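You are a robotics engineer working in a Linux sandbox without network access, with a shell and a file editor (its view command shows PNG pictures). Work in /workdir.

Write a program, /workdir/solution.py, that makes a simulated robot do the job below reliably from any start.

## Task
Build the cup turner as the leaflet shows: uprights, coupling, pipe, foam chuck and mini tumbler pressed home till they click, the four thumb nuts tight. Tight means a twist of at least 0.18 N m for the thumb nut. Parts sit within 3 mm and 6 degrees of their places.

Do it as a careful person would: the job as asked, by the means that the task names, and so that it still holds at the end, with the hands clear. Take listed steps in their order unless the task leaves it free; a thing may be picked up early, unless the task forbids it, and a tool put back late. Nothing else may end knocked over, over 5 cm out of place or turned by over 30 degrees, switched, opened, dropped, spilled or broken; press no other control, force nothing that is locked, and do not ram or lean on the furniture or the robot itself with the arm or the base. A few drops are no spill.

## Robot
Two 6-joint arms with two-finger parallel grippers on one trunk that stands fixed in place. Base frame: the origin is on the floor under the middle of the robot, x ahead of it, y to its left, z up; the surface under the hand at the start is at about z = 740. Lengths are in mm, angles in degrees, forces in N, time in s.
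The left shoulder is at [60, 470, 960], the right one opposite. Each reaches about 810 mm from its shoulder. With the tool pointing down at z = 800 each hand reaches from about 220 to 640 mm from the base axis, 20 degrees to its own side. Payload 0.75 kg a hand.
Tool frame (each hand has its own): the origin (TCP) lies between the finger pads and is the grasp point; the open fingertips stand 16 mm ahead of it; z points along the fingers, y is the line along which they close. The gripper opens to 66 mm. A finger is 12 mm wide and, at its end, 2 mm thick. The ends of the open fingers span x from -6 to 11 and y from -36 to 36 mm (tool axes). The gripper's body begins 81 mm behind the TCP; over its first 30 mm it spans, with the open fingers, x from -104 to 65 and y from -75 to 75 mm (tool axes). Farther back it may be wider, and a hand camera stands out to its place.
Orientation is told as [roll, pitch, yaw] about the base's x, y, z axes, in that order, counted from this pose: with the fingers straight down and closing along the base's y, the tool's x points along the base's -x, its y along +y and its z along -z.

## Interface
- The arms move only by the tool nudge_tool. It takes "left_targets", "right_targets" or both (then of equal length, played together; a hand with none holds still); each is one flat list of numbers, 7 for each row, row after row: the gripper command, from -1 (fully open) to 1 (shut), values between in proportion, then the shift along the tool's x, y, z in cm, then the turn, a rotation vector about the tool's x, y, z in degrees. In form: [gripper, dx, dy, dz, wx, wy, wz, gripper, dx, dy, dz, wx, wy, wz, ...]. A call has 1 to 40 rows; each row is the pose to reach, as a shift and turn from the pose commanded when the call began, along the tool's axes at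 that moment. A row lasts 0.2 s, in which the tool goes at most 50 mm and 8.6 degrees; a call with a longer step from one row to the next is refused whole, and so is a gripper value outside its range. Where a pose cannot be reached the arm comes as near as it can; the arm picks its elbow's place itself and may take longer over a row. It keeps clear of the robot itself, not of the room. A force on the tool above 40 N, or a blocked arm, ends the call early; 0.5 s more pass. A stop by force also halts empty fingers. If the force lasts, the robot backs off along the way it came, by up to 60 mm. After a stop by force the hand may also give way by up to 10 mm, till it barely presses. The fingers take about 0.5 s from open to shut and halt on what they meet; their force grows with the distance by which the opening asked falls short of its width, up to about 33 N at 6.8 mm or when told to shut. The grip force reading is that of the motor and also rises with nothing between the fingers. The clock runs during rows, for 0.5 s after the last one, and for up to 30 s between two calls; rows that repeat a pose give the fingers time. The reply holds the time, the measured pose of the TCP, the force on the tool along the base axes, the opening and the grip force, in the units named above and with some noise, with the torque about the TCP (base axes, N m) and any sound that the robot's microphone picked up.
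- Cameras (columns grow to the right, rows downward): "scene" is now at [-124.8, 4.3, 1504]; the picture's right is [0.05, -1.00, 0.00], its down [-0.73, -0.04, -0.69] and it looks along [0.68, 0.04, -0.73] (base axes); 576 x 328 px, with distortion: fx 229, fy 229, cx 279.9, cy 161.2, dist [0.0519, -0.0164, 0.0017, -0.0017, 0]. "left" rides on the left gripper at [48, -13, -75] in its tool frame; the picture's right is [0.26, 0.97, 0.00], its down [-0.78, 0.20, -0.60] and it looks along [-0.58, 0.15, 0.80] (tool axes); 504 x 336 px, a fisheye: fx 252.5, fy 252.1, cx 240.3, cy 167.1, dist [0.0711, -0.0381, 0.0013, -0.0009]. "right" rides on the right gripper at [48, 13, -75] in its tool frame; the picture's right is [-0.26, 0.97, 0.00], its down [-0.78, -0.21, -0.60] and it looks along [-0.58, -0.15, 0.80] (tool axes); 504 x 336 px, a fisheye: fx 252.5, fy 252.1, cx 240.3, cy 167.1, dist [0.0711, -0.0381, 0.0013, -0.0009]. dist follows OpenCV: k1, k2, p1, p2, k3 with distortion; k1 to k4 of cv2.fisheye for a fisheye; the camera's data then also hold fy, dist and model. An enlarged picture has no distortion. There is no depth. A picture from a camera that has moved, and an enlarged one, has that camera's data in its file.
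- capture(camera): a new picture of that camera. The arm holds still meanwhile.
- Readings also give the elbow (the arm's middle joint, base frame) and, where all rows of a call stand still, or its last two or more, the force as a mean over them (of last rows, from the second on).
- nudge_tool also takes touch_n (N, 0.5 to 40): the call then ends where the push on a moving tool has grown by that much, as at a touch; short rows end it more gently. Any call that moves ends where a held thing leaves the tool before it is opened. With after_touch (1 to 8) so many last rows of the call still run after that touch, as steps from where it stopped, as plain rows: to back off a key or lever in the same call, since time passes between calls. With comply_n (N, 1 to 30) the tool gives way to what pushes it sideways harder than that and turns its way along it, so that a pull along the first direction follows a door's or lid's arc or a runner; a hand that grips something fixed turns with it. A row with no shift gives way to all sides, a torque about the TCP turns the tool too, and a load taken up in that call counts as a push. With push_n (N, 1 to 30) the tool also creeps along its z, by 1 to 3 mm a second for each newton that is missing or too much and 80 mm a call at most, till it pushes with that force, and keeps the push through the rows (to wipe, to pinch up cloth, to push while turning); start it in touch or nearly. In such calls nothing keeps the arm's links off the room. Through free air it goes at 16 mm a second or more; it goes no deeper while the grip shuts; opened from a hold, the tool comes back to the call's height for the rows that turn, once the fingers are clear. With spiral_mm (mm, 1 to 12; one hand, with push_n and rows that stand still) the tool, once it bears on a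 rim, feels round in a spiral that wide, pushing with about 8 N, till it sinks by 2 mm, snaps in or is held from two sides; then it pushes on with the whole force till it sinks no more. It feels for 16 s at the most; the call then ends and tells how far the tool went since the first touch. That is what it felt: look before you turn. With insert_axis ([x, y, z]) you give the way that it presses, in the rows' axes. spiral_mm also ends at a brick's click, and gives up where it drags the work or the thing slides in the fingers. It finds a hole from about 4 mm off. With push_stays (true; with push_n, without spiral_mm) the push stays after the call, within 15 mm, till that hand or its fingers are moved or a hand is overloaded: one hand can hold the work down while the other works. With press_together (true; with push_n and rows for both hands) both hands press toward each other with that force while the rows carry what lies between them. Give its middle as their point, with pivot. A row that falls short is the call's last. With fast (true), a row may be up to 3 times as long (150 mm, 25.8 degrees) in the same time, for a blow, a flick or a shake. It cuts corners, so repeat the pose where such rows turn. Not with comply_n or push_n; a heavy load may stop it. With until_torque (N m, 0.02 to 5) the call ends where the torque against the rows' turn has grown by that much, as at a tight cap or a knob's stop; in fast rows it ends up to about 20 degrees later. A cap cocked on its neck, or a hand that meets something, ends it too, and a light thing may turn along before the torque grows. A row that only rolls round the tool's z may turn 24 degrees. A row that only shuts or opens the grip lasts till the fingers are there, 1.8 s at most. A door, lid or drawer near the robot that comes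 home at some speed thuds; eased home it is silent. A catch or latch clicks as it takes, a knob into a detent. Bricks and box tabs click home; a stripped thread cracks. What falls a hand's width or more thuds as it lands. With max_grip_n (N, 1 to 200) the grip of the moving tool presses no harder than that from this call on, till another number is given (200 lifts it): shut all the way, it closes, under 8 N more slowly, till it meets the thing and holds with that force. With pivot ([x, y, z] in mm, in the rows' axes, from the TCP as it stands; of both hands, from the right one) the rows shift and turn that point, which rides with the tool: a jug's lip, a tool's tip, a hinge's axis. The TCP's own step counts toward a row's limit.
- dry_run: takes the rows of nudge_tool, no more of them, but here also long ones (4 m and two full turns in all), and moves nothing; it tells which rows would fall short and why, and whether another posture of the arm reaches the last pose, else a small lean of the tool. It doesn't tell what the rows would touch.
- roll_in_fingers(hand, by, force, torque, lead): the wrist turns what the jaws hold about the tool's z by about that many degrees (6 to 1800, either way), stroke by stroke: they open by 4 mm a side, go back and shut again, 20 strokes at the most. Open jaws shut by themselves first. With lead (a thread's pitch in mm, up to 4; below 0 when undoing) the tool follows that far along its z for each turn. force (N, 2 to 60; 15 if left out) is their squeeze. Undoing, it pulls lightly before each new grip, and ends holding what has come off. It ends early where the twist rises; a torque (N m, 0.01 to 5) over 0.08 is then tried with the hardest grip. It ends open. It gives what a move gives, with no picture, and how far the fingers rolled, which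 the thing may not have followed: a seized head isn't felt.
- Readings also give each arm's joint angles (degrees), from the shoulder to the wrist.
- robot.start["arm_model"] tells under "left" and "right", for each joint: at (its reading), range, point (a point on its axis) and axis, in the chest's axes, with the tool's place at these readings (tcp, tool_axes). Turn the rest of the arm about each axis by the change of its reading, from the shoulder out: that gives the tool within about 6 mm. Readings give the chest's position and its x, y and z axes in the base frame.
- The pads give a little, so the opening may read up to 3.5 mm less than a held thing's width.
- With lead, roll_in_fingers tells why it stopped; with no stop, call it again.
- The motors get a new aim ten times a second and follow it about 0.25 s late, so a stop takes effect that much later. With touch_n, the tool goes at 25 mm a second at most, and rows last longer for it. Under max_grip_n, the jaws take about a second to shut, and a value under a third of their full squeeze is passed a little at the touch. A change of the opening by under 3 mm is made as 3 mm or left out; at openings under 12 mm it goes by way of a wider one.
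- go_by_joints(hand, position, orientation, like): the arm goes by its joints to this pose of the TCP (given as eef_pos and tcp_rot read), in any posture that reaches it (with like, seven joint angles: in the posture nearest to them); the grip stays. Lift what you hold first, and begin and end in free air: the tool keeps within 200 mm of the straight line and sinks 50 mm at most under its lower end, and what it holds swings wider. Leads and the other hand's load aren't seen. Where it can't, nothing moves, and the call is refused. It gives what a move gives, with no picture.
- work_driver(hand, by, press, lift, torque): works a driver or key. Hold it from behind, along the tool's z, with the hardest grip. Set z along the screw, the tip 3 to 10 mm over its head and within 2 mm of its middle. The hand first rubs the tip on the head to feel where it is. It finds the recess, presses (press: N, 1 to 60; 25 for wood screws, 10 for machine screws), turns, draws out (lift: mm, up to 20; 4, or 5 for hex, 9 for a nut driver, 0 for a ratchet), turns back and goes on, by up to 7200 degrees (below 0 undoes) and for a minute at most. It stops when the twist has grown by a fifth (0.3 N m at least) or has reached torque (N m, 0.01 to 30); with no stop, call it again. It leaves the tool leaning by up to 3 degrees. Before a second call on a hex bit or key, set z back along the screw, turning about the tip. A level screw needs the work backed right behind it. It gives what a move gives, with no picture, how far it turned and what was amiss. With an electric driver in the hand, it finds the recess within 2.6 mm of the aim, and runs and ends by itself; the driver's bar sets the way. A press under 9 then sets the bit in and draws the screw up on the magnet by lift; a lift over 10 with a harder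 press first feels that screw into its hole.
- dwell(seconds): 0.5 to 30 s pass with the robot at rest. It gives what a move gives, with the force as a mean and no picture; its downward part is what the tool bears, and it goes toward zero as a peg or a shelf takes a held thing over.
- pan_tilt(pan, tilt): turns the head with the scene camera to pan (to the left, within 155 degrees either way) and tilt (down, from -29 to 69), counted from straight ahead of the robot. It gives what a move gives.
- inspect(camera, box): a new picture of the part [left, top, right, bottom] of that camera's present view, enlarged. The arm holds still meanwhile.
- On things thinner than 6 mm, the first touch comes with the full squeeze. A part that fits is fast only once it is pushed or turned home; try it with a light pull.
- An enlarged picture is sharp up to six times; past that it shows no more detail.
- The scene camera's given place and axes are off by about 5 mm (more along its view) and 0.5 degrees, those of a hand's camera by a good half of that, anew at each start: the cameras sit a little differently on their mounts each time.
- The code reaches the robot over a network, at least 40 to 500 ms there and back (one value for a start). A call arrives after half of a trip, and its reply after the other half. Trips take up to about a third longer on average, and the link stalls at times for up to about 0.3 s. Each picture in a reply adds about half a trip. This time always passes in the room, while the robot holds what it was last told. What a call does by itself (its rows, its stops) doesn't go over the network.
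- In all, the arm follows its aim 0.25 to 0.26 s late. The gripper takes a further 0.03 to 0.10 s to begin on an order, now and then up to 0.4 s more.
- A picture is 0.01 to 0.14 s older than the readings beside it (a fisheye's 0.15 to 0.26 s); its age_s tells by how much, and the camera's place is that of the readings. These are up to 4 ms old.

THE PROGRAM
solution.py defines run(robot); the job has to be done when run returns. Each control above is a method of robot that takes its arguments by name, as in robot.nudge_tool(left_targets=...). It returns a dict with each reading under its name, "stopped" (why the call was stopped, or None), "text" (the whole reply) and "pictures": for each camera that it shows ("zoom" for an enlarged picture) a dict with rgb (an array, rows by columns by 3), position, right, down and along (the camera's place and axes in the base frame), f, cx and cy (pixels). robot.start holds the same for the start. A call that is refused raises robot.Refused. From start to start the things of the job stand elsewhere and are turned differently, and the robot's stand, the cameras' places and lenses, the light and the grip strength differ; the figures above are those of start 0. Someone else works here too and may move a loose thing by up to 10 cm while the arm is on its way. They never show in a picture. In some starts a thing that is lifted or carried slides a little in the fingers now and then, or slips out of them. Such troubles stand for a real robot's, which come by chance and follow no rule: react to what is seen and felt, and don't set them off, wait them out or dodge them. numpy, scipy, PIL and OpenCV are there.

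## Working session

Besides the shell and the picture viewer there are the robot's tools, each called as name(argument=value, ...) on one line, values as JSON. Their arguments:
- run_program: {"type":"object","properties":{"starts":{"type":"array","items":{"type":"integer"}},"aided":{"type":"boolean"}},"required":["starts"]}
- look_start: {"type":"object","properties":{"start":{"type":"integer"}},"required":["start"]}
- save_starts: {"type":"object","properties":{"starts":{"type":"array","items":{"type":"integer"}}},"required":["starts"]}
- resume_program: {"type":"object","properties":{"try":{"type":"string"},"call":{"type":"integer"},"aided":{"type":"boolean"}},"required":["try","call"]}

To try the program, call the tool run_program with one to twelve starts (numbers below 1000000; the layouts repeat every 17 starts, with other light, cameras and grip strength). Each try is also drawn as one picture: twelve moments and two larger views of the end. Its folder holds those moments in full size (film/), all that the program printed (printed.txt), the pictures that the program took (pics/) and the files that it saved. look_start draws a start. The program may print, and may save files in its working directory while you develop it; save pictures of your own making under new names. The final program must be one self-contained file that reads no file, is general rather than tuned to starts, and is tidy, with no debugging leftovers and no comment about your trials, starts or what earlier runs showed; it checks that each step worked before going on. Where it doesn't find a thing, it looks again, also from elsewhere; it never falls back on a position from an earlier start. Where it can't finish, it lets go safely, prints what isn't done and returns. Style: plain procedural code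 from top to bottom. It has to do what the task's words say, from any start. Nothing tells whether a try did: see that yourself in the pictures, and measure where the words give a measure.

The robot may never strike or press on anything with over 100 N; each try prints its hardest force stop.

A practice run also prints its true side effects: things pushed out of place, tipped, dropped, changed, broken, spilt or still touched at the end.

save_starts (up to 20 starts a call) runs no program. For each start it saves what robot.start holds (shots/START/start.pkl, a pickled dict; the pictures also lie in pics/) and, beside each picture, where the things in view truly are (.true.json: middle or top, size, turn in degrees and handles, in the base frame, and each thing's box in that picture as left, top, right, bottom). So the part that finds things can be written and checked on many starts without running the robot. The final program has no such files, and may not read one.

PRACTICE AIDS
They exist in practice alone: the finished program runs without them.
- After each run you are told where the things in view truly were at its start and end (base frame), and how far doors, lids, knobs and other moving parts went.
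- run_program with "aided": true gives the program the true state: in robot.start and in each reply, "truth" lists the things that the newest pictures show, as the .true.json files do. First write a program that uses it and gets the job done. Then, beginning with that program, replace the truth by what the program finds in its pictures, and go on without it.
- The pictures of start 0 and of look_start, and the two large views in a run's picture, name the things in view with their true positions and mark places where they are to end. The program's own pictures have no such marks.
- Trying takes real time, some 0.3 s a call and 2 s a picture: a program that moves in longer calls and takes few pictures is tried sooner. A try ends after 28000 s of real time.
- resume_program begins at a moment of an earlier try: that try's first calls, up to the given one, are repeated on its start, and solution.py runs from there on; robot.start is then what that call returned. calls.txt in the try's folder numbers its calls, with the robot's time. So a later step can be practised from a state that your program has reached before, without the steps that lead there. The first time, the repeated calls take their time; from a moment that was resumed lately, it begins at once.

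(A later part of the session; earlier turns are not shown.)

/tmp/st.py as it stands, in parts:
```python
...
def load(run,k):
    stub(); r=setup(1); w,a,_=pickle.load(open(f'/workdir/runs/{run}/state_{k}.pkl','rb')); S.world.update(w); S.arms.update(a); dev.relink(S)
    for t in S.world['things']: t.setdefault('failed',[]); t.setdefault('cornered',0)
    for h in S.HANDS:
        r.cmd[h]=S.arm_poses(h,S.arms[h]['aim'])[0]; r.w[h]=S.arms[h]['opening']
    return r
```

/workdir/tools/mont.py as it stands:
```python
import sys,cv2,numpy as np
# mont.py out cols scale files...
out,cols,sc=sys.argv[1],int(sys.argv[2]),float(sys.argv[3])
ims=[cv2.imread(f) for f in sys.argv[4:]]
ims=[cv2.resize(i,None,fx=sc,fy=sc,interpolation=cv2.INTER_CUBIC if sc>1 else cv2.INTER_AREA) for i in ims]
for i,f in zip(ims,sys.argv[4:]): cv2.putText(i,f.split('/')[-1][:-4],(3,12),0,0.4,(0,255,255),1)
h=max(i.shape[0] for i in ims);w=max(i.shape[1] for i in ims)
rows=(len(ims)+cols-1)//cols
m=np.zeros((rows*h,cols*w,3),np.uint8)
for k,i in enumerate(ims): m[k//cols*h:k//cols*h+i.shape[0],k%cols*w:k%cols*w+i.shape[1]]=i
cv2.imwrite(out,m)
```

```bash
cd /workdir; grep -n "SEAT 17" -A120 runs/037_start47/log.txt | cut -c1-230 | sed 's/^[0-9]*-//' | head -100
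```

```text
706:[674 1438s] === SEAT 17 thumb nut
[674 1438s] station [469.9 154.6 740.2] base [469.9 154.6 740.2] -92
[674 1438s] PLAN thumb nut right w 16  here tcp [ 414.  -156.7  767.3] z [-0.04, -0.02, -1.0] x [-1.0, 0.0, 0.04] 4.0s
[677 1450s]   #276 thumb nut right sc 0.58 su 1 [-0.3 -0.1  0.7  0.9 -1.9  0.4] TRUE ([410.0, -157.0, 748.0], 0.0, 180) [ 409.9 -157.2  748.4] 0.4s
[677 1450s]   #277 search thumb nut right sc 0.57 su 0 ov 0.74 [ 409.9 -157.2  748.4] up [0.0, -0.0, -1.0] 7.4s
[679 1462s]   settle 2 [ 0.   0.4 -1.   0.1 -0.   0.1]
[680 1463s]   settle 0 [ 0.3 -0.8  0.1 -0.1  0.1 -0.4]
[681 1464s]   shut tcp [ 413.5 -157.3  768.3] F [ 1.9  1.6 -0.1] M [-0.1, 0.11, -0.02] w 14.7 g 31.4
[682 1466s] PLAN thumb nut right w 16  air tcp [495.2 -17.5 938.6] z [0.0, 1.0, 0.0] x [0.87, -0.0, 0.5] 4.1s
[684 1476s]   #278 thumb nut right sc 0.47 su 1 [-0.6 -0.7 -0.1  0.2 -0.2  0.1] TRUE ([500.0, -1.0, 947.0], 180.0, 90) [497.7   1.1 948.6] 0.4s
[684 1476s]   #279 thumb nut right sc 0.47 su 0 [-0.5 -0.7 -0.1  0.2 -0.2  0.1] TRUE ([500.0, -1.0, 947.0], 180.0, 90) [497.7   1.1 948.6] 0.7s
[684 1476s]   held seen True [ 1.2 -2.7 -0.6  0.2 -0.2 59.8]
[684 1476s] PLAN thumb nut left w 27  air tcp [499.1  18.1 951.2] z [0.0, -1.0, 0.0] x [-0.5, -0.0, -0.87] 4.1s
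[686 1487s]   #280 thumb nut left sc 0.70 su 1 [ 0.3 -2.   0.3 -0.1 -0.1 -0.5] TRUE ([500.0, -1.0, 948.0], 180.0, 90) [498.   -0.5 950.3] 0.4s
[687 1489s]   settle 1 [-0.7 -0.2 -1.4  0.2  0.  -0.1]
[689 1492s]   settle 1 [-0.8  0.1 -0.6 -0.3  0.1  0.1]
[690 1493s]   shut tcp [499.   16.6 952.7] F [ 0.6 -0.5 -0.2] M [0.12, 0.0, -0.14] w 25.9 g 30.8
[692 1496s] PLAN thumb nut left w 27  stop tcp [415.   49.1 785.3] z [0.0, -0.01, -1.0] x [-1.0, 0.0, -0.0] 4.5s
[695 1512s]   #281 thumb nut left sc 0.43 su 13 [-1.6  0.  -3.7 -0.9  1.6  0. ] TRUE ([414.0, 48.0, 789.0], -150.0, 1) [412.3  48.6 792.3] 0.3s
[695 1512s]   #282 thumb nut left sc 0.64 su 6 [-0.5  0.6 -5.6 -0.3  0.   0. ] TRUE ([414.0, 48.0, 789.0], -150.0, 1) [413.4  49.2 790.4] 0.5s
[695 1512s]   held seen True [-0.5  0.2  3.7 -0.2  0.2 -0.1]
[695 1512s] PLAN thumb nut left w 27  stop tcp [415.5  48.4 790.9] z [0.0, -0.0, -1.0] x [-1.0, 0.0, -0.0] 2.8s
[697 1518s]   #283 thumb nut left sc 0.63 su 0 [ 0.   0.  -0.   0.1 -0.  -0. ] TRUE ([414.0, 48.0, 793.0], -150.0, 1) [413.5  49.3 794. ] 0.3s
[697 1518s]   held seen True [-0.6  0.2  3.7 -0.3  0.2 -0.1]
[699 1521s]   settle 2 [-0.2 -0.1  0.4 -0.  -0.  -0.1]
[702 1526s] PLAN thumb nut left w 27 firm here tcp [413.9  47.3 781.3] z [0.0, -0.0, -1.0] x [-1.0, -0.01, -0.0] 0.6s
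[704 1528s]   #284 thumb nut left sc 0.60 su 0 [-0.2 -0.5 -0.4  0.4 -0.1 -0.1] TRUE ([414.0, 45.0, 769.0], -150.0, 0) [413.7  46.7 769.8] 0.4s
[705 1530s]   settle 1 [-0.5  0.8 -1.   0.  -0.  -0.1]
[708 1535s]   settle 2 [ 0.9 -0.7  0.4 -0.  -0.   0.1]
[709 1536s]   shut tcp [414.   45.9 781.4] F [-0.9  1.3  0.1] M [-0.07, -0.13, -0.01] w 25.9 g 30.9
[710 1538s] PLAN thumb nut left w 27 firm seat tcp [430.9 164.4 892.3] z [0.0, 0.0, -1.0] x [-0.88, -0.47, -0.0] 0.7s
[712 1542s]   #285 base+ left sc 0.48 su 1 [ 0.7  0.4  1.   0.   0.1 -0. ] 0.8s
[712 1542s]   #286 thumb nut left sc 0.61 su 1 [-0.   0.3  0.1  0.2  0.1  0.3] TRUE ([432.0, 162.0, 904.0], -122.0, 0) [431.2 164.1 905.1] 0.4s
[712 1542s]   held seen True [  0.7   0.2   0.3  -0.    0.3 179.7]
[718 1551s]   settle 6 [ 0.  -0.4  2.5  0.   0.1  0. ]
[719 1551s]   #287 base+ left sc 0.46 su 0 [ 0.3 -0.7  0.3  0.1  0.1  0.1] 0.7s
[719 1551s]   #288 thumb nut left sc 0.61 su 0 [-0.   0.  -0.1  0.2 -0.5 -0. ] TRUE ([432.0, 162.0, 895.0], -122.0, 0) [431.  164.  894.9] 0.4s
[719 1551s]   held seen True [  0.9   0.3   0.4  -0.8   0.2 179.7]
[727 1562s]   settle 8 [ 0.3  0.3  2.9  0.2 -0.2  0. ]
[728 1562s]   #289 base+ left sc 0.48 su 0 [ 0.5 -0.4  0.3  0.1  0.2  0.1] 0.8s
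[728 1562s]   #290 thumb nut left sc 0.62 su 0 [-0.1  0.   0.1 -0.1 -0.1  0.1] TRUE ([432.0, 162.0, 894.0], -122.0, 0) [431.4 163.8 894.8] 0.4s
[728 1562s]   held seen True [  0.9   0.3   0.3  -1.   -0.  179.7]
[729 1565s]   push n2 f0 miss [ 0.3  0.3  4.9 -0.3 -0.2  0. ] tcp [432.7 164.  906. ] F [-6.8  7.3 25.2]
[730 1569s]   push n13 f4 miss [ 0.2  0.5  0.8  0.3  0.  -0.1] tcp [432.7 164.  905.8] F [-9.6  8.6 16.3]
[731 1570s]   push n1 f4 miss [ 0.4  0.4  2.4  0.3  0.  -0.1] tcp [432.9 163.9 905.7] F [-4.5  6.  29. ]
[732 1573s]   push n13 f8 miss [ 0.4  0.5  0.5 -0.1  0.1 -0.2] tcp [432.9 164.1 905.1] F [-7.3  6.7 17.3]
[733 1574s]   push n1 f8 miss [ 0.7  0.5  2.2  0.2 -0.3 -0.1] tcp [433.1 164.  904.9] F [-6.1  5.6 26.1]
[734 1578s]   push n13 f12 miss [ 0.6  0.8 -0.7  0.1 -0.1 -0. ] tcp [433.1 164.3 903.2] F [-5.8  6.9 18. ]
[735 1579s]   work_in left 16.5 tcp [433.2 164.2 903.4] F [-4.6  3.8  5.9] M [-0.03, -0.07, -0.02] w 25.9 g 30.9
[736 1580s] PRINT Setback: the thumb nut did not go in.
[738 1582s] station [470.   82.  740.2] base [470.7 154.2 740.2] -92
[740 1586s]   #291 thumb nut left sc 0.70 su 8 [-0.1 -0.5  3.3  0.4 -0.3 -0.3] TRUE ([411.0, 7.0, 782.0], -91.0, 1) [410.    9.5 782.7] 0.3s
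[740 1586s]   held seen True [   1.5    0.3   -3.     1.7    0.1 -180. ]
[743 1590s]   settle 3 [-0.4 -0.9 -1.2  0.1  0.1 -0.2]
[746 1595s]   >> nudge_tool None ['heard: thud, thud']
[748 1599s]   #292 base+ left sc 0.04 su 0 [-0.3  0.1 -0.1  0.  -0.  -0.1] 0.7s
[748 1599s]   #293 base+ left sc 0.05 su 0 [-0.9  0.4  0.1 -0.   0.  -0.3] 1.0s
[748 1599s] PRINT Setback: the base is not where it was.
[752 1606s]   #294 left tray scene sc 0.86 su 1 [-0.6 -0.  -0.2 -0.1  0.1 -0. ] 0.3s
[753 1606s]   #295 right tray scene sc 0.86 su 1 [ 0.3  2.3 -0.2  0.1  0.   0.8] 0.4s
[757 1606s]   #296 search base scene sc 0.39 su 0 ov 0.14 [475.7  86.3 820. ] up [0.0, -0.0, 1.0] 2.9s
[758 1606s]   #297 search base scene sc 0.39 su 1 ov 0.14 [475.5  86.5 820.1] up [0.0, -0.0, 1.0] 3.1s
[761 1618s]   #298 search base left sc 0.13 su 0 ov 0.26 [384.  -23.4 819.2] up [0.0, 0.0, 1.0] 3.7s
[765 1630s]   #299 search base left sc 0.08 su 0 ov 0.17 [368.4 -87.9 819.2] up [-0.0, -0.0, 1.0] 3.1s
[769 1644s]   #300 search base right sc 0.47 su 1 ov 0.12 [476.1  86.7 818.4] up [0.0, -0.0, 1.0] 3.4s
[773 1657s]   #301 search base left sc 0.11 su 0 ov 0.02 [512.1 171.9 819. ] up [0.0, 0.0, 1.0] 3.3s
[774 1657s]   #302 search base left sc 0.07 su 0 ov 0.03 [818.7 299.3 818.2] up [-0.0, 0.0, 1.0] 2.9s
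[778 1674s]   #303 search base right sc 0.12 su 1 ov 0.05 [490.8 -39.8 818. ] up [0.0, -0.0, 1.0] 2.9s
[779 1682s] station [476.   86.6 740.2] base [476.   86.6 740.2] -84
[779 1682s] PLAN thumb nut left w 27  here tcp [406.9   6.9 786. ] z [0.26, -0.0, -0.97] x [0.97, -0.0, 0.26] 2.1s
[781 1690s]   #304 thumb nut left sc 0.06 su 2 [-3.7 -2.1  0.1  0.2 -0.2  0.7] TRUE ([517.0, 98.0, 874.0], -172.0, 0) [409.5   4.7 770.3] 0.3s
[781 1690s]   #305 search thumb nut left sc 0.08 su 0 ov -0.00 [399.7  15.7 754.2] up [0.9, 0.05, 0.43] 4.9s
[781 1690s] PRINT Setback: the thumb nut is not where it was.
[785 1704s]   #306 left tray scene sc 0.87 su 2 [-0.6  0.1 -0.2 -0.1  0.1 -0. ] 0.2s
[786 1704s]   #307 right tray scene sc 0.86 su 1 [ 0.3  2.3 -0.2  0.1  0.   0.8] 0.3s
[790 1704s]   #308 search thumb nut scene sc 0.21 su 0 ov 0.00 [439.4  14.3 776. ] up [0.03, -0.74, 0.68] 3.2s
[791 1704s]   #309 search thumb nut scene sc 0.21 su 0 ov 0.07 [ 469.6 -354.   754.5] up [0.85, -0.01, 0.53] 2.8s
[792 1704s]   #310 search thumb nut scene sc 0.18 su 0 ov 0.06 [ 443.  -360.4  751.6] up [0.72, -0.07, 0.69] 2.6s
[795 1719s]   #311 search thumb nut left sc 0.31 su 1 ov 0.12 [452.1 334.5 758.6] up [-0.1, -0.76, 0.64] 3.9s
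[796 1719s]   #312 search thumb nut left sc 0.18 su 0 ov 0.06 [581.9 358.7 759.6] up [0.72, 0.07, 0.69] 3.1s
[797 1719s]   #313 search thumb nut left sc 0.10 su 0 ov 0.05 [453.4 137.9 772.9] up [0.04, -0.51, 0.86] 4.4s
[798 1719s]   #314 search thumb nut left sc 0.02 su 0 ov 0.01 [460.5 179.6 860.7] up [0.02, 0.81, 0.58] 4.3s
[799 1719s]   #315 search thumb nut left sc 0.38 su 1 ov 0.04 [565.5 321.6 751.8] up [0.7, -0.1, 0.7] 2.6s
[800 1719s]   #316 search thumb nut left sc 0.00 su 0 ov 0.04 [507.7 246.1 774.6] up [0.0, -0.9, 0.44] 3.0s
[804 1749s]   #317 search thumb nut left sc 0.48 su 1 ov 0.00 [483.4  99.2 769.3] up [-0.0, 0.98, 0.18] 2.6s
[805 1749s]   #318 search thumb nut left sc 0.65 su 3 ov 0.13 [878.9 487.7 752.7] up [0.06, -0.97, 0.24] 1.7s
[806 1749s]   #319 search thumb nut left sc 0.29 su 2 ov 0.05 [470.9 136.9 771.6] up [-0.02, -0.97, 0.25] 3.3s
[807 1749s]   #320 search thumb nut left sc 0.49 su 0 ov 0.01 [460.1 202.6 769.4] up [0.03, -0.99, 0.11] 3.6s
[808 1749s]   #321 search thumb nut left sc 0.30 su 1 ov 0.01 [788.9 410.2 750.4] up [0.01, 0.75, 0.66] 2.6s
[809 1749s]   #322 search thumb nut left sc 0.17 su 0 ov 0.01 [715.5 381.5 775.6] up [0.01, 0.85, 0.53] 3.0s
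[810 1771s] station [476.   86.6 740.2] base [476.   86.6 740.2] -84
[810 1771s] PRINT Setback: no grip on the thumb nut leads to its place.
[810 1771s] PRINT FAILED seat 17 thumb nut it failed 4 times
[812 1784s] SAVED 18 real 2629 cpu 407 {'real_nudge_tool': 1809, 'n_nudge_tool': 620, 'real_pan_tilt': 1, 'n_pan_tilt': 1, 'real_capture': 1, 'n_capture': 1, 'real_inspect': 273, 'n_inspect': 190}
[812 1784s] === SEAT 18 foam chuck
[812 1784s] station [476.   86.6 740.2] base [476.   86.6 740.2] -84
[812 1784s] PRINT Setback: no grip on the foam chuck leads to its place.
[814 1803s] station [470.  106.  740.2] base [476.   86.6 740.2] -84
[816 1810s]   #323 base+ left sc 0.61 su 1 [ 0.5  1.   0.7  0.1 -0.1 -0.2] 0.4s
[817 1812s]   settle 1 [ 0.3 -0.5 -1.8 -0.  -0.1 -0.1]
```

```bash
cd /workdir; for r in runs/03[4567]_*; do echo "== $r: $(grep -h '^     thumb nut' $r/log.txt | sed 's/thumb nut//; s/  */ /g' | tr '\n' ' ')"; awk '/=== SEAT/{s=$5; k=$6; f=1} /PLAN thumb nut/&&f{ match($0,/tcp \[[^]]*\]/); printf "   seat %s %s", s, substr($0,RSTART,RLENGTH); f=0} /PLAN thumb nut .* seat tcp/{match($0,/tcp \[[^]]*\]/); printf " -> %s %s", $6, substr($0,RSTART,RLENGTH)} /work_in left/&&k=="thumb"{printf " left %s\n",$5}' $r/log.txt; done 2>/dev/null | cut -c1-260
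```

```text
== runs/034_start19:  [ 324. -172. 762.] up [-0. -0. 1.]   [ 362. -340. 755.] up [-0. 0. 1.]   [ 324. -279. 762.] up [-0. 0. 1.]   [ 335. -240. 763.] up [ 0.1 1. -0.1] 
== runs/034_start22:  [ 391. -243. 756.] up [-0. 0. 1.]   [ 425. -165. 762.] up [-0. -0. 1.]   [ 405. -102. 755.] up [-0.1 -0. 1. ]   [ 447. -317. 748.] up [0. 0.2 1. ] 
== runs/034_start24:  [ 397. -243. 755.] up [-0.1 0. 1. ]   [ 438. -328. 755.] up [-0.3 0.2 0.9]   [ 392. -378. 754.] up [-0. 0. 1.]   [ 389. -482. 746.] up [0.1 0.2 1. ] 
== runs/034_start30:  [467. -57. 746.] up [-0.1 -0. 1. ]   [ 459. -286. 756.] up [0. 0.1 1. ]   [ 479. -236. 762.] up [-0. 0. 1.]   [ 404. -155. 747.] up [-0. 0.1 1. ] 
== runs/035_start19:  [ 324. -171. 762.] up [-0. 0. 1.]   [ 362. -340. 755.] up [ 0. -0. 1.]   [ 324. -280. 762.] up [-0. 0. 1.]   [ 335. -240. 763.] up [ 0.1 1. -0.1] 
   seat 9 tcp [ 324.4 -171.5  777.2] -> left tcp [353.1 164.4 908.2] left 3.2
 -> left tcp [359.1 166.4 909.2] left -2.9
 -> left tcp [357.7 166.4 908.6] left -3.2
   seat 10 tcp [ 362.3 -340.   770.2] -> left tcp [277.2 167.9 907.2] left 3.2
 -> left tcp [279.  169.3 908.3] left -3.3
 -> left tcp [278.9 169.4 908.4] left -3.6
 -> left tcp [279.3 171.2 908.3] left -3.5
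   seat 16 tcp [ 325.5 -277.   779.2] -> left tcp [348.5  48.  893.2] left 3.9
 -> left tcp [350.   48.8 894.9] left -3.5
   seat 17 tcp [ 326.2 -233.   773.1] -> right tcp [263.6  54.7 893.8] left 6.5
== runs/035_start22:  [ 392. -243. 756.] up [-0. 0. 1.]   [ 426. -166. 762.] up [-0. 0. 1.]   [ 406. -102. 756.] up [0.1 0. 1. ]   [ 448. -318. 748.] up [0. 0.2 1. ] 
== runs/035_start24:  [ 396. -242. 755.] up [ 0.1 -0. 1. ]   [ 437. -328. 755.] up [-0.3 -0.1 0.9]   [ 390. -378. 754.] up [-0. 0. 1.]   [ 387. -481. 746.] up [0.1 0.2 1. ] 
   seat 9 tcp [ 396.6 -241.8  772.1] -> left tcp [469.2 138.7 906.9] left 2.2
 -> left tcp [469.6 139.  907.6] left -3.5
 -> left tcp [468.6 139.7 907.6] left -3.4
 -> left tcp [469.3 139.7 906.9] left -3.3
   seat 10 tcp [ 442.5 -326.9  771.2] -> left tcp [390.  148.  907.8] left 3.2
 -> left tcp [387.9 149.3 907. ] left -2.3
 -> left tcp [388.3 149.9 907.4] left -3.2
 -> left tcp [387.2 149.9 906.8] left -3.2
 -> left tcp [388.7 150.5 908.3] left -3.5
   seat 16 tcp [ 391.1 -378.5  769.4] -> right tcp [ 480.2 -181.   892.7] left 2.1
   seat 17 tcp [ 421.5 -605.6  760.9] -> right tcp [ 402.2 -183.   893.2] left 2.2
== runs/035_start38:  [ 400. -268. 762.] up [-0. 0. 1.]   [ 391. -321. 762.] up [-0. 0. 1.]   [ 382. -374. 762.] up [-0. 0. 1.]   [ 349. -457. 755.] up [0.1 0. 1. ] 
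   seat 9 tcp [ 403.3 -268.4  778.5] -> left tcp [395.  156.1 909.3] left 2.6
 -> left tcp [396.3 155.3 907.1] left -2.9
 -> left tcp [395.4 155.4 907.6] left -2.5
 -> left tcp [396.5 157.4 906.9] left -5.2
   seat 10 tcp [ 393.3 -318.4  778.6] -> left tcp [316.  158.1 909.2] left 3.7
 -> left tcp [314.6 157.6 907.1] left -3.5
 -> left tcp [314.7 160.  906.1] left -4.1
 -> left tcp [315.5 160.4 905.9] left -3.6
   seat 16 tcp [ 382.1 -373.8  778.9] -> left tcp [386.2  36.9 893.2] left 3.4
 -> left tcp [387.3  35.7 893. ] left -2.0
 -> left tcp [386.3  37.  894.5] left -2.7
 -> left tcp [385.9  36.4 893.8] left -2.8
   seat 17 tcp [ 348.9 -458.4  770.2] -> right tcp [307.2  34.9 894.3] left 2.3
== runs/036_start17:  [ 342. -175. 762.] up [-0. 0. 1.]   [ 307. -130. 750.] up [0.1 0.1 1. ]   [ 333. -282. 762.] up [-0. 0. 1.]   [ 357. -384. 753.] up [ 0. 1. -0.] 
   seat 9 tcp [ 342.1 -174.7  773.1] -> left tcp [338.2 184.  905.4] left 6.4
 -> left tcp [341.  183.7 905.7] left 0.1
 -> left tcp [338.7 182.2 906.1] left 0.4
 -> left tcp [339.8 183.2 907.1] left 0.3
   seat 10 tcp [ 307.8 -128.8  760.5] -> left tcp [258.8 183.9 905.3] left 6.6
 -> left tcp [258.5 184.1 907.3] left 0.2
 -> left tcp [258.9 184.2 907.8] left -0.5
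 -> left tcp [258.4 183.4 905.9] left -1.4
   seat 16 tcp [ 334.4 -279.8  779.1] -> left tcp [331.   68.9 891.9] left 4.2
 -> left tcp [330.3  67.  892.1] left 0.1
 -> left tcp [330.8  67.6 892.4] left 0.5
== runs/036_start25:  [ 345. -193. 749.] up [-0. -0.2 1. ]   [ 363. -247. 757.] up [-0. -0. 1.]   [ 396. -301. 759.] up [ 0.4 -0.1 0.9]   [ 359. -343. 757.] up [ 0. -0. 1.] 
== runs/036_start26:  [ 318. -266. 752.] up [ 0. -0.9 0.4]   [ 357. -432. 753.] up [-0. 1. -0.]   [ 322. -179. 751.] up [0. 0.8 0.6]   [ 308. -348. 754.] up [-0. 1. 0.] 
   seat 9 tcp [ 309.1 -263.8  765.7] -> left tcp [340.7 135.4 906.1] left 5.3
 -> left tcp [351.7 134.4 905.9] left -0.3
 -> left tcp [351.8 132.9 905.8] left -0.5
 -> left tcp [351.6 133.3 905.2] left -1.7
   seat 10 tcp [ 362.3 -441.6  764.3] -> left tcp [273.1 134.9 905.7] left 5.9
 -> left tcp [275.4 133.4 904.5] left -0.5
 -> left tcp [275.4 134.8 904.4] left -1.1
 -> left tcp [275.3 135.4 905.5] left -1.2
== runs/036_start31:  [ 368. -345. 756.] up [ 0. -0. 1.]   [ 386. -390. 761.] up [-0. 0. 1.]   [ 365. -447. 757.] up [ 0.1 -0.1 1. ]   [ 358. -290. 749.] up [ 0.2 -0. 1. ] 
   seat 9 tcp [ 371.1 -345.1  772.8] -> left tcp [393.4  83.9 904.1] left 6.7
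 -> left tcp [396.8  83.2 906.1] left -1.3
 -> left tcp [396.7  84.5 905.9] left -0.1
   seat 10 tcp [ 388.8 -390.   777.7] -> left tcp [317.4  85.7 904.9] left 5.9
 -> left tcp [317.6  85.  906.3] left -0.4
 -> left tcp [317.   84.1 906.5] left -0.9
 -> left tcp [317.6  85.7 905.4] left -0.8
   seat 16 tcp [ 363.3 -448.3  767.8] -> right tcp [392.9 -30.7 889.8] left 4.9
 -> right tcp [396.7 -31.  891.2] left 0.4
 -> right tcp [394.1 -31.5 889.9] left -0.3
   seat 17 tcp [ 357.8 -288.5  760.1] -> right tcp [312.6 -24.8 890.4] left 6.6
 -> right tcp [306.9 -23.6 892.9] left -0.7
 -> right tcp [307.5 -22.  891.9] left -1.0
 -> right tcp [308.5 -23.1 892.3] left -0.7
== runs/037_start41:  [ 396. -242. 756.] up [-0. 0. 1.]   [ 436. -327. 757.] up [-0.1 -0.4 0.9]   [ 391. -378. 756.] up [-0. 0. 1.]   [ 388. -480. 748.] up [ 0.1 -0.2 1. ] 
   seat 9 tcp [ 396.4 -241.5  773.5] -> left tcp [459.  137.2 904.2] left 6.1
   seat 10 tcp [ 442.2 -325.7  773.2] -> left tcp [383.3 140.9 905.3] left 4.7
   seat 16 tcp [ 391.  -377.7  766.7] -> right tcp [463.6 -59.4 891.3] left 4.9
   seat 17 tcp [ 387.7 -482.4  758.7] -> right tcp [378.5 -55.  890.4] left 5.6
== runs/037_start42:  [ 344. -191. 750.] up [-0. -0.2 1. ]   [ 362. -247. 757.] up [0. 0. 1.]   [ 395. -302. 758.] up [ 0.4 -0.1 0.9]   [ 363. -347. 762.] up [ 0.1 -0.9 0.3] 
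   seat 9 tcp [ 340.7 -192.1  766.6] -> left tcp [393.2 164.8 905.7] left 5.3
   seat 10 tcp [ 364.9 -247.7  774.1] -> left tcp [316.1 165.5 905.9] left 6.8
   seat 16 tcp [ 397.8 -308.5  773.4] -> left tcp [395.3  49.7 891.9] left 5.5
   seat 17 tcp [ 359.  -339.2  775.2] -> left tcp [314.8  52.  891.9] left 6.0
== runs/037_start43:  [ 357. -431. 753.] up [-0. 1. 0.]   [ 308. -347. 753.] up [ 0. -1. -0.]   [ 318. -265. 751.] up [-0. 0.9 0.4]   [ 322. -178. 750.] up [-0. 0.8 0.6] 
   seat 9 tcp [ 363.3 -444.5  760.2] -> left tcp [350.9 166.4 905.5] left 5.2
   seat 10 tcp [ 306.2 -347.2  766.3] -> left tcp [273.6 165.7 905.4] left 4.9
   seat 16 tcp [ 315.5 -264.7  766. ] -> left tcp [348.   49.7 891.9] -> left tcp [348.9  48.2 890.9] -> left tcp [348.4  47.1 882.8] -> left tcp [348.7  49.9 876.1] left 16.8
== runs/037_start47:  [468. -57. 748.] up [0. 0. 1.]   [ 460. -287. 757.] up [-0. 0. 1.]   [ 481. -237. 762.] up [-0. 0. 1.]   [ 410. -157. 748.] up [-0. -0. -1.] 
   seat 9 tcp [464.7 -56.9 765.1] -> left tcp [510.6 275.5 905.4] left 5.9
   seat 10 tcp [ 460.3 -287.1  774.4] -> left tcp [431.1 277.6 905.5] left 6.1
   seat 16 tcp [ 480.8 -237.2  779.6] -> left tcp [508.9 161.7 891.5] left 5.8
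   seat 17 tcp [ 414.  -156.7  767.3] -> left tcp [430.9 164.4 892.3] left 16.5
```

```bash
cd /workdir; python tools/mont.py /tmp/m.jpg 3 1 runs/037_start43/ov/{249,256,239}.jpg; grep -n "SEAT 17" -A70 runs/035_start19/log.txt | cut -c1-200 | sed 's/^[0-9]*-//' | grep -v "base+" | tail -42; python - <<'E'
import json,glob
for f in sorted(glob.glob('/workdir/shots/*/pics/*scene*.true.json'))[:1]+sorted(glob.glob('/workdir/shots/0/*.true.json'))[:1]:
    d=json.load(open(f)); 
    for t in (d if isinstance(d,list) else d.get('things',d)):
        if 'upright' in t['name'] or 'nut' in t['name']: print(t)
E
```

```text
[774 1616s] PLAN thumb nut right w 27 firm here tcp [ 329.5 -239.   773.7] z [0.19, 0.08, -0.98] x [-0.98, -0.07, -0.19] 0.6s
[776 1622s]   #330 thumb nut right sc 0.17 su 0 [-0.4 -0.1  0.2  0.2  0.2  0.3] 0.5s
[776 1622s]   #331 search thumb nut right sc 0.17 su -12 ov 0.51 [ 331.8 -237.9  759.2] up [0.19, 0.07, 0.98] 2.1s
[776 1622s] PRINT Setback: the thumb nut is not where it was.
[780 1630s]   #332 left tray scene sc 0.88 su 2 [-0.5  0.8 -0.2 -0.1  0.1  0.1] 0.3s
[781 1630s]   #333 right tray scene sc 0.82 su 3 [-0.7  0.4  0.  -0.1  0.2 -0. ] 0.3s
[785 1630s]   #334 search thumb nut scene sc 0.40 su 0 ov 0.62 [ 335.2 -240.4  762.6] up [0.06, 1.0, -0.07] 1.4s
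[788 1639s]   #335 search thumb nut right sc 0.52 su 0 ov 0.70 [ 331.5 -237.8  759.1] up [-0.01, 0.02, 1.0] 2.5s
[789 1645s] station [302.5  43.4 740.2] base [302.5  43.4 740.2] -95
[789 1645s] PLAN thumb nut right w 27 firm here tcp [ 331.8 -238.2  774.1] z [-0.02, 0.02, -1.0] x [-0.97, -0.23, 0.01] 0.7s
[791 1649s]   #336 thumb nut right sc 0.25 su 1 [-0.1  0.6 -2.1 -0.2 -1.   0.6] 0.5s
[791 1649s]   #337 search thumb nut right sc 0.31 su 2 ov 0.60 [ 332.6 -237.9  758.5] up [0.19, 0.02, 0.98] 2.0s
[791 1649s] PLAN thumb nut right w 27 firm here tcp [ 329.8 -238.5  773.3] z [0.19, 0.04, -0.98] x [-0.98, -0.07, -0.19] 0.7s
[793 1655s]   #338 thumb nut right sc 0.16 su 0 [ 0.5  0.1 -0.1  0.5 -0.3 -0.1] 0.5s
[793 1655s]   #339 search thumb nut right sc 0.23 su 2 ov 0.53 [ 333.6 -238.2  757.1] up [-0.07, 0.22, 0.97] 2.1s
[793 1655s] PRINT Setback: the thumb nut is not where it was.
[797 1664s]   #340 left tray scene sc 0.88 su 2 [-0.6  0.8 -0.2 -0.1  0.1  0.1] 0.2s
[798 1664s]   #341 right tray scene sc 0.82 su 3 [-0.7  0.4  0.  -0.1  0.2 -0. ] 0.3s
[802 1664s]   #342 search thumb nut scene sc 0.39 su 0 ov 0.62 [ 335.2 -240.4  762.6] up [0.06, 1.0, -0.08] 1.5s
[805 1672s]   #343 search thumb nut right sc 0.52 su 0 ov 0.68 [ 331.5 -237.9  758.9] up [-0.02, 0.03, 1.0] 2.4s
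[809 1682s]   #344 search thumb nut left sc 0.26 su 1 ov 0.04 [318.6  48.3 770. ] up [0.03, 0.83, 0.55] 1.6s
[810 1682s]   #345 search thumb nut left sc 0.23 su 2 ov -0.01 [300.2 157.5 771.1] up [-0.17, 0.71, 0.69] 1.4s
[811 1682s]   #346 search thumb nut left sc 0.28 su 0 ov 0.03 [327.2 157.8 768.4] up [0.01, 0.83, 0.56] 1.1s
[815 1695s]   #347 search thumb nut right sc 0.36 su 2 ov 0.64 [ 331.1 -241.   760.6] up [-0.26, 0.84, 0.48] 2.1s
[819 1705s]   #348 search thumb nut left sc 0.00 su 0 ov 0.01 [601.6 254.8 754.2] up [0.0, 1.0, 0.0] 0.6s
[820 1705s]   #349 search thumb nut left sc 0.00 su 0 ov 0.01 [679.7 352.5 751.7] up [0.0, 0.81, 0.59] 0.7s
[821 1705s]   #350 search thumb nut left sc 0.26 su 1 ov 0.04 [243.6 357.2 754. ] up [0.01, 0.8, 0.59] 1.2s
[822 1705s]   #351 search thumb nut left sc 0.18 su 0 ov 0.00 [528.7 441.5 776.7] up [-0.02, 1.0, -0.03] 2.0s
[823 1705s]   #352 search thumb nut left sc 0.14 su 0 ov -0.01 [333.4 269.6 757.9] up [-0.01, 0.83, 0.56] 1.3s
[824 1705s]   #353 search thumb nut left sc 0.13 su 0 ov -0.00 [224.3 446.6 751.8] up [-0.01, 0.8, 0.6] 1.3s
[828 1722s]   #354 search thumb nut right sc 0.02 su 0 ov 0.01 [ 355.2 -243.6  760.2] up [0.04, 0.81, 0.59] 0.4s
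[829 1722s]   #355 search thumb nut right sc 0.00 su 0 ov 0.03 [ 556.6 -326.3  778.2] up [0.0, 0.81, 0.59] 1.1s
[830 1722s]   #356 search thumb nut right sc 0.00 su 0 ov 0.03 [ 590.8 -284.6  763.2] up [0.0, 1.0, 0.0] 0.9s
[831 1729s] station [302.5  43.4 740.2] base [302.5  43.4 740.2] -95
[831 1729s] PLAN thumb nut right w 27 firm here tcp [ 331.8 -238.2  773.9] z [-0.02, 0.02, -1.0] x [-0.97, -0.22, 0.02] 0.6s
[833 1733s]   #357 thumb nut right sc 0.26 su 1 [-0.1  0.7 -2.  -0.4 -0.9  0.6] 0.5s
[833 1733s]   #358 search thumb nut right sc 0.29 su 3 ov 0.57 [ 331.4 -237.8  757.1] up [0.02, 0.06, 1.0] 1.7s
[834 1738s]   settle 1 [-0.1  1.3 -0.5  0.1  0.2  0.2]
[837 1743s]   settle 2 [ 0.4 -0.2 -0.1 -0.  -0.  -0.1]
[838 1749s]   shut tcp [ 331.7 -236.2  772.4] F [-0.4 -0.4 -1.3] M [-0.04, -0.03, 0.0] w 28.3 g 33.0
[839 1751s] PLAN thumb nut right w 27 firm seat tcp [263.6  54.7 893.8] z [0.0, 0.0, -1.0] x [-0.9, -0.43, -0.0] 0.7s
[841 1756s]   #360 thumb nut right sc 0.14 su 1 [-0.3 -0.  -0.5 -0.5  1.  -0.1] 0.3s
{'name': 'motor upright', 'centre': [520.0, 500.0, 823.0], 'size': [32.0, 100.0, 149.0], 'yaw': -89.0, 'tilt': 0, 'foot_top_z': [749.0, 898.0], 'box': [159, 145, 179, 174]}
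{'name': 'thumb nut', 'centre': [340.0, -174.0, 762.0], 'size': [27.0, 31.0, 16.0], 'yaw': 85.0, 'tilt': 0, 'foot_top_z': [754.0, 770.0], 'box': [333, 205, 341, 213]}
{'name': 'thumb nut', 'centre': [306.0, -130.0, 749.0], 'size': [27.0, 31.0, 16.0], 'yaw': 86.0, 'tilt': 11, 'foot_top_z': [738.0, 761.0], 'box': [321, 214, 328, 223]}
{'name': 'pipe upright', 'centre': [521.0, 428.0, 816.0], 'size': [20.0, 100.0, 135.0], 'yaw': -89.0, 'tilt': 0, 'foot_top_z': [749.0, 884.0], 'box': [178, 141, 196, 175]}
{'name': 'thumb nut', 'centre': [330.0, -282.0, 762.0], 'size': [27.0, 31.0, 16.0], 'yaw': 85.0, 'tilt': 0, 'foot_top_z': [754.0, 770.0], 'box': [363, 208, 372, 217]}
```

View /tmp/m.jpg

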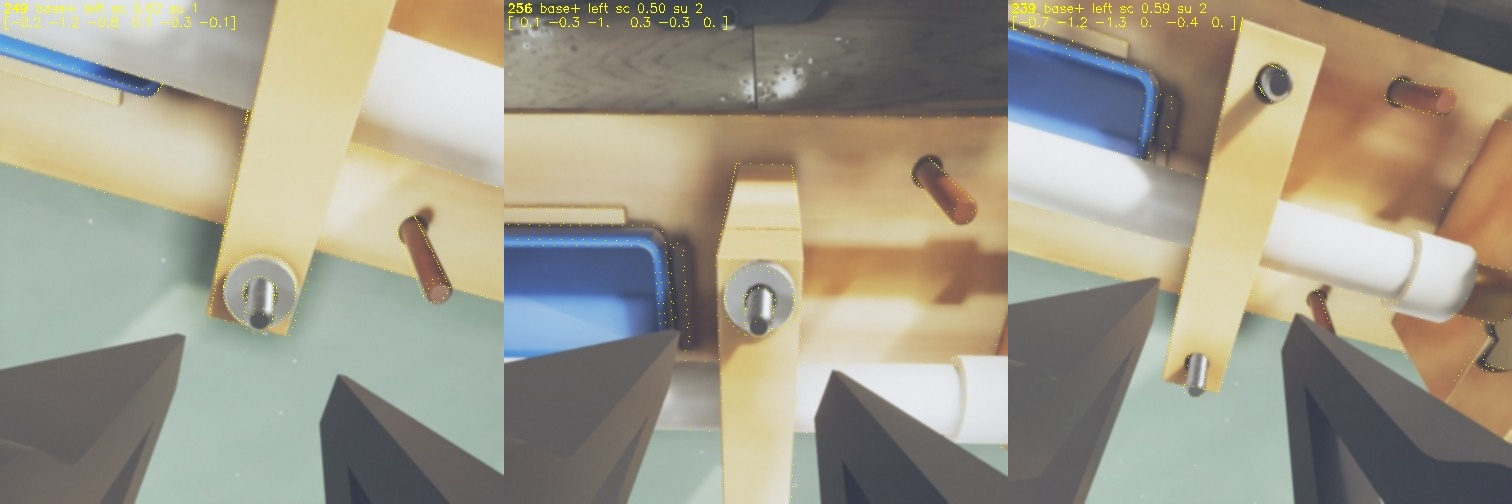

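```bash
cd /workdir; grep -A45 "^\[839 1751s\] PLAN" runs/035_start19/log.txt | cut -c1-200 | grep -v "base+"; cat runs/035_start19/printed.txt | tail -5; for r in runs/036_start17 runs/036_start31 runs/037_start41 runs/037_start42 runs/037_start47 runs/035_start24 runs/035_start38; do echo == $r; awk '/=== SEAT 1[67]/{f=1; print} /work_in left/{f=0} f&&/PLAN thumb nut .* seat tcp/{g=1} !f{g=0} g&&/settle|thumb nut (left|right) sc/' $r/log.txt | cut -c1-170; done
```

```text
[839 1751s] PLAN thumb nut right w 27 firm seat tcp [263.6  54.7 893.8] z [0.0, 0.0, -1.0] x [-0.9, -0.43, -0.0] 0.7s
[841 1756s]   #360 thumb nut right sc 0.14 su 1 [-0.3 -0.  -0.5 -0.5  1.  -0.1] 0.3s
[841 1756s]   #361 thumb nut right sc 0.17 su 1 [ 1.8  0.6 -4.   1.4 -2.6 -0.2] 0.4s
[841 1756s]   #362 thumb nut right sc 0.23 su 3 [  5.4   2.6  -7.7  10.  -21.1   0.4] 0.4s
[845 1764s]   settle 4 [-0.1 -0.3 -0.9  0.7  0.4 -0.1]
[846 1764s]   #364 thumb nut right sc 0.17 su 1 [-0.4 -0.1 -0.6 -0.4  0.7 -0.1] 0.3s
[846 1764s]   #365 thumb nut right sc 0.26 su 3 [ 2.3  1.3 -5.5  4.2 -8.9 -0. ] 0.3s
[846 1764s]   #366 thumb nut right sc 0.29 su 3 [  5.4   2.7  -7.7  10.  -21.5   0.2] 0.4s
[847 1768s]   settle 1 [ 0.1  0.1  0.3  0.6 -0.1 -0.1]
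[848 1768s]   #368 thumb nut right sc 0.18 su 1 [-0.5 -0.1 -0.5 -0.5  0.8 -0.2] 0.3s
[848 1768s]   #369 thumb nut right sc 0.18 su 0 [-0.4 -0.  -0.6 -0.7  1.  -0.3] 0.4s
[848 1768s]   #370 thumb nut right sc 0.26 su 2 [  4.7   2.4  -8.4   6.7 -14.8  -0.2] 0.5s
[849 1772s]   push n2 f0 miss [ 0.9  0.4  2.9  0.1 -0.2  0.1] tcp [266.   56.2 904.2] F [-3.  -6.9  1.8]
[850 1773s]   push n2 f0 miss [ 1.9  0.7  4.4  0.5 -0.1 -0.3] tcp [267.1  56.4 903.6] F [ 2.   3.  12.8]
[851 1777s]   push n13 f4 miss [ 0.5 -2.8 -4.2 -1.1  0.1 -0.3] tcp [265.8  53.5 898.4] F [ 0.7 -1.9 -3.6]
[852 1778s]   push n2 f4 miss [ 1.1 -2.3  1.5 -0.7 -0.  -0.2] tcp [266.3  53.9 897.4] F [3.7 5.8 2.2]
[853 1780s]   push n2 f4 miss [ 1.  -2.2  4.5 -0.5 -0.1 -0.2] tcp [266.2  53.9 896.9] F [4.  5.5 3.6]
[854 1781s]   push n2 f8 miss [ 0.6 -2.5  1.5 -0.2 -0.1 -0.1] tcp [265.8  53.5 895.9] F [-0.4 -7.7 11.3]
[855 1783s]   push n2 f8 miss [ 0.7 -2.3  5.  -0.4 -0.1 -0.1] tcp [265.9  53.8 895.9] F [ -4.4 -15.9  11.7]
[856 1784s]   work_in left 6.5 tcp [266.4  53.4 899.6] F [ 0.2 -0.7  0.6] M [-0.17, 0.02, -0.02] w 27.4 g 33.0
[857 1786s]   roll 20 False j5 65.5 dq -0.4 twist -0.08 w 27.4 [266.   53.  899.4]
[858 1788s]   roll 85 False j5 150.1 dq -0.4 twist 0.04 w 27.4 [261.4  54.1 897.8]
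[860 1796s]   roll 299 False j5 148.7 dq -0.6 twist -0.03 w 26.1 [263.5  54.1 896.7]
[862 1805s]   roll 300 False j5 148.4 dq -0.8 twist -0.04 w 25.9 [261.8  54.9 897.4]
[864 1814s]   roll 300 False j5 148.6 dq -0.5 twist -0.01 w 25.9 [258.6  58.2 900. ]
[866 1824s]   roll 300 False j5 148.5 dq -0.7 twist -0.01 w 26.1 [257.1  60.  897.4]
[868 1832s]   roll 300 False j5 148.4 dq -0.6 twist -0.04 w 0.0 [267.2  52.7 897.7]
[870 1840s]   roll 300 False j5 148.4 dq -0.7 twist 0.00 w 0.0 [265.3  53.8 899.6]
[872 1848s]   roll 300 False j5 148.5 dq -0.4 twist 0.00 w 0.0 [265.3  53.5 899.4]
[874 1857s]   roll 300 False j5 149.2 dq -0.1 twist -0.02 w 0.0 [265.4  54.8 901.4]
[876 1865s]   roll 300 False j5 148.5 dq -0.5 twist 0.01 w 0.0 [265.1  54.6 901.8]
[878 1873s]   roll 300 False j5 148.4 dq -0.7 twist -0.01 w 0.0 [266.   55.3 904.4]
[880 1881s]   roll 300 False j5 148.9 dq -0.4 twist 0.01 w 0.0 [266.   54.6 901.7]
[882 1890s]   roll 300 False j5 149.5 dq -0.1 twist 0.00 w 0.0 [265.9  54.6 901. ]
[884 1898s]   roll 300 False j5 148.5 dq -0.6 twist -0.01 w 0.0 [265.6  54.1 898.7]
[886 1906s]   roll 300 False j5 149.3 dq -0.2 twist -0.01 w 0.0 [265.6  54.6 902.2]
[888 1914s]   roll 300 False j5 148.8 dq -0.5 twist -0.00 w 0.0 [265.3  55.  903.4]
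[890 1923s]   roll 300 False j5 149.7 dq -0.0 twist 0.01 w 0.0 [266.1  54.6 903.5]
[892 1931s]   roll 299 False j5 148.5 dq -0.6 twist 0.01 w 0.0 [265.4  55.  901.8]
[894 1940s]   roll 300 False j5 149.1 dq -0.4 twist -0.02 w 0.0 [266.   55.2 905.4]
[896 1948s]   roll 300 False j5 149.0 dq -0.1 twist -0.02 w 0.0 [265.2  54.8 901.3]
[898 1956s]   roll 300 False j5 149.5 dq 0.1 twist -0.04 w 0.0 [265.3  54.1 898.2]
[900 1964s]   roll 300 False j5 148.4 dq -0.7 twist 0.00 w 0.0 [264.6  53.9 899.4]
  File "/workdir/runs/035_start19/core_used.py", line 705, in settle
    raise Setback("something is in the hand's way")
core.Setback: something is in the hand's way

END 1070 2340.4 owed 0 real 3019 cpu 380
== runs/036_start17
[648 1187s] === SEAT 16 thumb nut
[719 1363s]   #342 thumb nut left sc 0.66 su 1 [ 0.1 -0.1  0.4  0.3  0.2 -0.3] 0.2s
[720 1366s]   settle 1 [-0.3 -0.7 -0.5 -0.1 -0.  -0.2]
[721 1366s]   #344 thumb nut left sc 0.70 su 0 [-0.  -0.1 -0.1 -0.1 -0.1 -0. ] 0.2s
[788 1514s] === SEAT 17 thumb nut
== runs/036_start31
[749 1360s] === SEAT 16 thumb nut
[758 1383s]   #357 thumb nut right sc 0.63 su 0 [ 0.2 -0.  -0.2  0.1  0.2 -0.1] 0.2s
[760 1387s]   settle 2 [-0.3  0.2 -0.9  0.2 -0.1  0. ]
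[761 1387s]   #359 thumb nut right sc 0.64 su 0 [ 0.1  0.  -0.1  0.1 -0.1  0. ] 0.2s
[824 1519s] === SEAT 17 thumb nut
[833 1540s]   #386 thumb nut right sc 0.44 su 1 [-0.2 -0.   0.2 -0.8  0.4  0.1] 0.2s
[833 1540s]   #387 thumb nut right sc 0.44 su 1 [-0.2 -0.   0.2 -0.8  0.4  0.1] 0.3s
[835 1544s]   settle 2 [ 0.   0.2  0.2  0.  -0.4  0.2]
[836 1544s]   #389 thumb nut right sc 0.44 su 0 [-0.1 -0.  -0.  -0.2  0.3 -0.1] 0.2s
[836 1544s]   #390 thumb nut right sc 0.44 su 0 [-0.1 -0.  -0.  -0.2  0.3 -0.1] 0.3s
== runs/037_start41
[672 1346s] === SEAT 16 thumb nut
[706 1422s]   #286 thumb nut right sc 0.67 su 0 [ 0.2 -0.  -0.1  0.2 -0.2  0.1] TRUE ([467.0, -55.0, 906.0], 1.0, 0) [464.9 -59.2 906.4] 0.3s
[708 1427s]   settle 2 [-0.4 -0.  -0.2 -0.   0.5  0.1]
[709 1427s]   #288 thumb nut right sc 0.69 su 0 [ 0.   0.  -0.1  0.  -0.1 -0. ] TRUE ([466.0, -53.0, 890.0], 1.0, 1) [463.4 -56.8 889.9] 0.3s
[763 1562s] === SEAT 17 thumb nut
[790 1622s]   #307 thumb nut right sc 0.48 su 4 [-0.1  0.5  0.4 -1.3  0.4 -0.2] TRUE ([462.0, -51.0, 876.0], 51.0, 0) [377.4 -58.7 904.9] 0.4s
[790 1622s]   #308 thumb nut right sc 0.49 su 4 [-0.1  0.4  0.5 -1.4  0.4 -0.2] TRUE ([462.0, -51.0, 876.0], 51.0, 0) [377.4 -58.7 905. ] 0.6s
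[794 1629s]   settle 3 [ 0.3  0.3 -1.5 -0.4 -0.   0. ]
[795 1629s]   #310 thumb nut right sc 0.55 su 2 [ 0.  -0.2  0.3 -0.8  0.5  0.2] TRUE ([462.0, -51.0, 876.0], 51.0, 0) [377.7 -51.9 889.1] 0.3s
[795 1629s]   #311 thumb nut right sc 0.56 su 2 [ 0.  -0.2  0.3 -0.8  0.5  0.3] TRUE ([462.0, -51.0, 876.0], 51.0, 0) [377.7 -51.9 889.2] 0.4s
== runs/037_start42
[572 1171s] === SEAT 16 thumb nut
[611 1274s]   #260 thumb nut left sc 0.71 su 0 [ 0.4  0.1  0.3  0.1 -0.   0.1] TRUE ([398.0, 50.0, 904.0], -122.0, 0) [395.4  50.2 905.4] 0.3s
[613 1278s]   settle 2 [ 0.7  0.3 -0.2 -0.  -0.1  0. ]
[614 1278s]   #262 thumb nut left sc 0.69 su 0 [-0.  -0.  -0.1 -0.   0.  -0. ] TRUE ([397.0, 49.0, 890.0], -122.0, 1) [395.1  49.7 891.3] 0.3s
[641 1356s] === SEAT 17 thumb nut
[682 1462s]   #274 thumb nut left sc 0.65 su 4 [ 0.  -0.   0.9 -1.3 -0.1 -0.8] TRUE ([396.0, 48.0, 874.0], -151.0, 0) [314.5  53.6 908.1] 0.3s
[684 1467s]   settle 2 [-0.2 -0.1 -1.  -0.   0.   0. ]
[685 1467s]   #276 thumb nut left sc 0.66 su 0 [-0.  -0.  -0.  -0.3 -0.1  0. ] TRUE ([396.0, 48.0, 874.0], -151.0, 0) [315.1  52.4 890.3] 0.3s
== runs/037_start47
[619 1288s] === SEAT 16 thumb nut
[645 1348s]   #271 thumb nut left sc 0.64 su 4 [ 0.   0.3 -1.7 -1.3  2.5 -0.1] TRUE ([511.0, 159.0, 905.0], 58.0, 3) [509.6 160.6 905.5] 0.3s
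[646 1351s]   settle 1 [-0.1  0.3 -0.9  0.1  0.1 -0.2]
[647 1351s]   #273 thumb nut left sc 0.65 su 0 [ 0.   0.  -0.1  0.   0.   0.1] TRUE ([510.0, 160.0, 890.0], 58.0, 1) [508.9 161.7 890. ] 0.3s
[674 1438s] === SEAT 17 thumb nut
[712 1542s]   #286 thumb nut left sc 0.61 su 1 [-0.   0.3  0.1  0.2  0.1  0.3] TRUE ([432.0, 162.0, 904.0], -122.0, 0) [431.2 164.1 905.1] 0.4s
[718 1551s]   settle 6 [ 0.  -0.4  2.5  0.   0.1  0. ]
[719 1551s]   #288 thumb nut left sc 0.61 su 0 [-0.   0.  -0.1  0.2 -0.5 -0. ] TRUE ([432.0, 162.0, 895.0], -122.0, 0) [431.  164.  894.9] 0.4s
[727 1562s]   settle 8 [ 0.3  0.3  2.9  0.2 -0.2  0. ]
[728 1562s]   #290 thumb nut left sc 0.62 su 0 [-0.1  0.   0.1 -0.1 -0.1  0.1] TRUE ([432.0, 162.0, 894.0], -122.0, 0) [431.4 163.8 894.8] 0.4s
== runs/035_start24
[929 2021s] === SEAT 16 thumb nut
[987 2142s]   #425 thumb nut right sc 0.70 su 3 [ 0.6 -0.2  0.9 -0.  -0.3  0.1] 0.3s
[989 2147s]   settle 2 [ 0.   0.3  1.4 -0.1 -0.1  0.2]
[990 2147s]   #427 thumb nut right sc 0.68 su 0 [ 0.  -0.  -0.  -0.1 -0.1 -0. ] 0.2s
[1016 2229s] === SEAT 17 thumb nut
[1024 2250s]   #433 thumb nut right sc 0.69 su 4 [-0.8 -0.1  1.   0.  -0.1  0.4] 0.2s
[1028 2257s]   settle 4 [-0.8  0.4  0.5  0.   0.1 -0.1]
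[1029 2257s]   #435 thumb nut right sc 0.69 su 0 [ 0.1 -0.1 -0.2  0.  -0.2  0. ] 0.2s
== runs/035_start38
[1429 2551s] === SEAT 16 thumb nut
[1470 2647s]   #427 thumb nut left sc 0.61 su 4 [ 0.3  0.5  0.9 -0.2  0.2 -0. ] 0.2s
[1473 2653s]   settle 3 [-0.7 -0.2  0.3  0.2  0.3 -0.1]
[1474 2653s]   #429 thumb nut left sc 0.63 su 0 [ 0.1  0.  -0.1  0.  -0.1 -0. ] 0.2s
[1563 2852s] === SEAT 17 thumb nut
[1636 2976s]   #474 thumb nut right sc 0.52 su 3 [ 0.4  0.5  1.3  0.6  0.6 -0.2] 0.1s
[1636 2976s]   #475 thumb nut right sc 0.52 su 2 [ 0.3  0.5  1.3  0.5  0.6 -0.2] 0.4s
[1638 2980s]   settle 2 [0.  0.7 0.1 0.3 0.1 0.1]
[1639 2980s]   #477 thumb nut right sc 0.52 su 0 [ 0.1  0.1 -0.3 -0.1  0.1 -0. ] 0.2s
[1639 2980s]   #478 thumb nut right sc 0.52 su 0 [ 0.1  0.1 -0.3 -0.1  0.1 -0. ] 0.3s
[1642 2986s]   settle 3 [ 0.  -0.6 -0.9 -0.2  0.3 -0. ]
[1643 2986s]   #480 thumb nut right sc 0.54 su 0 [-0.  -0.   0.1  0.2 -0.1 -0.1] 0.1s
[1643 2986s]   #481 thumb nut right sc 0.54 su 0 [-0.  -0.   0.1  0.2 -0.1 -0.1] 0.2s
```

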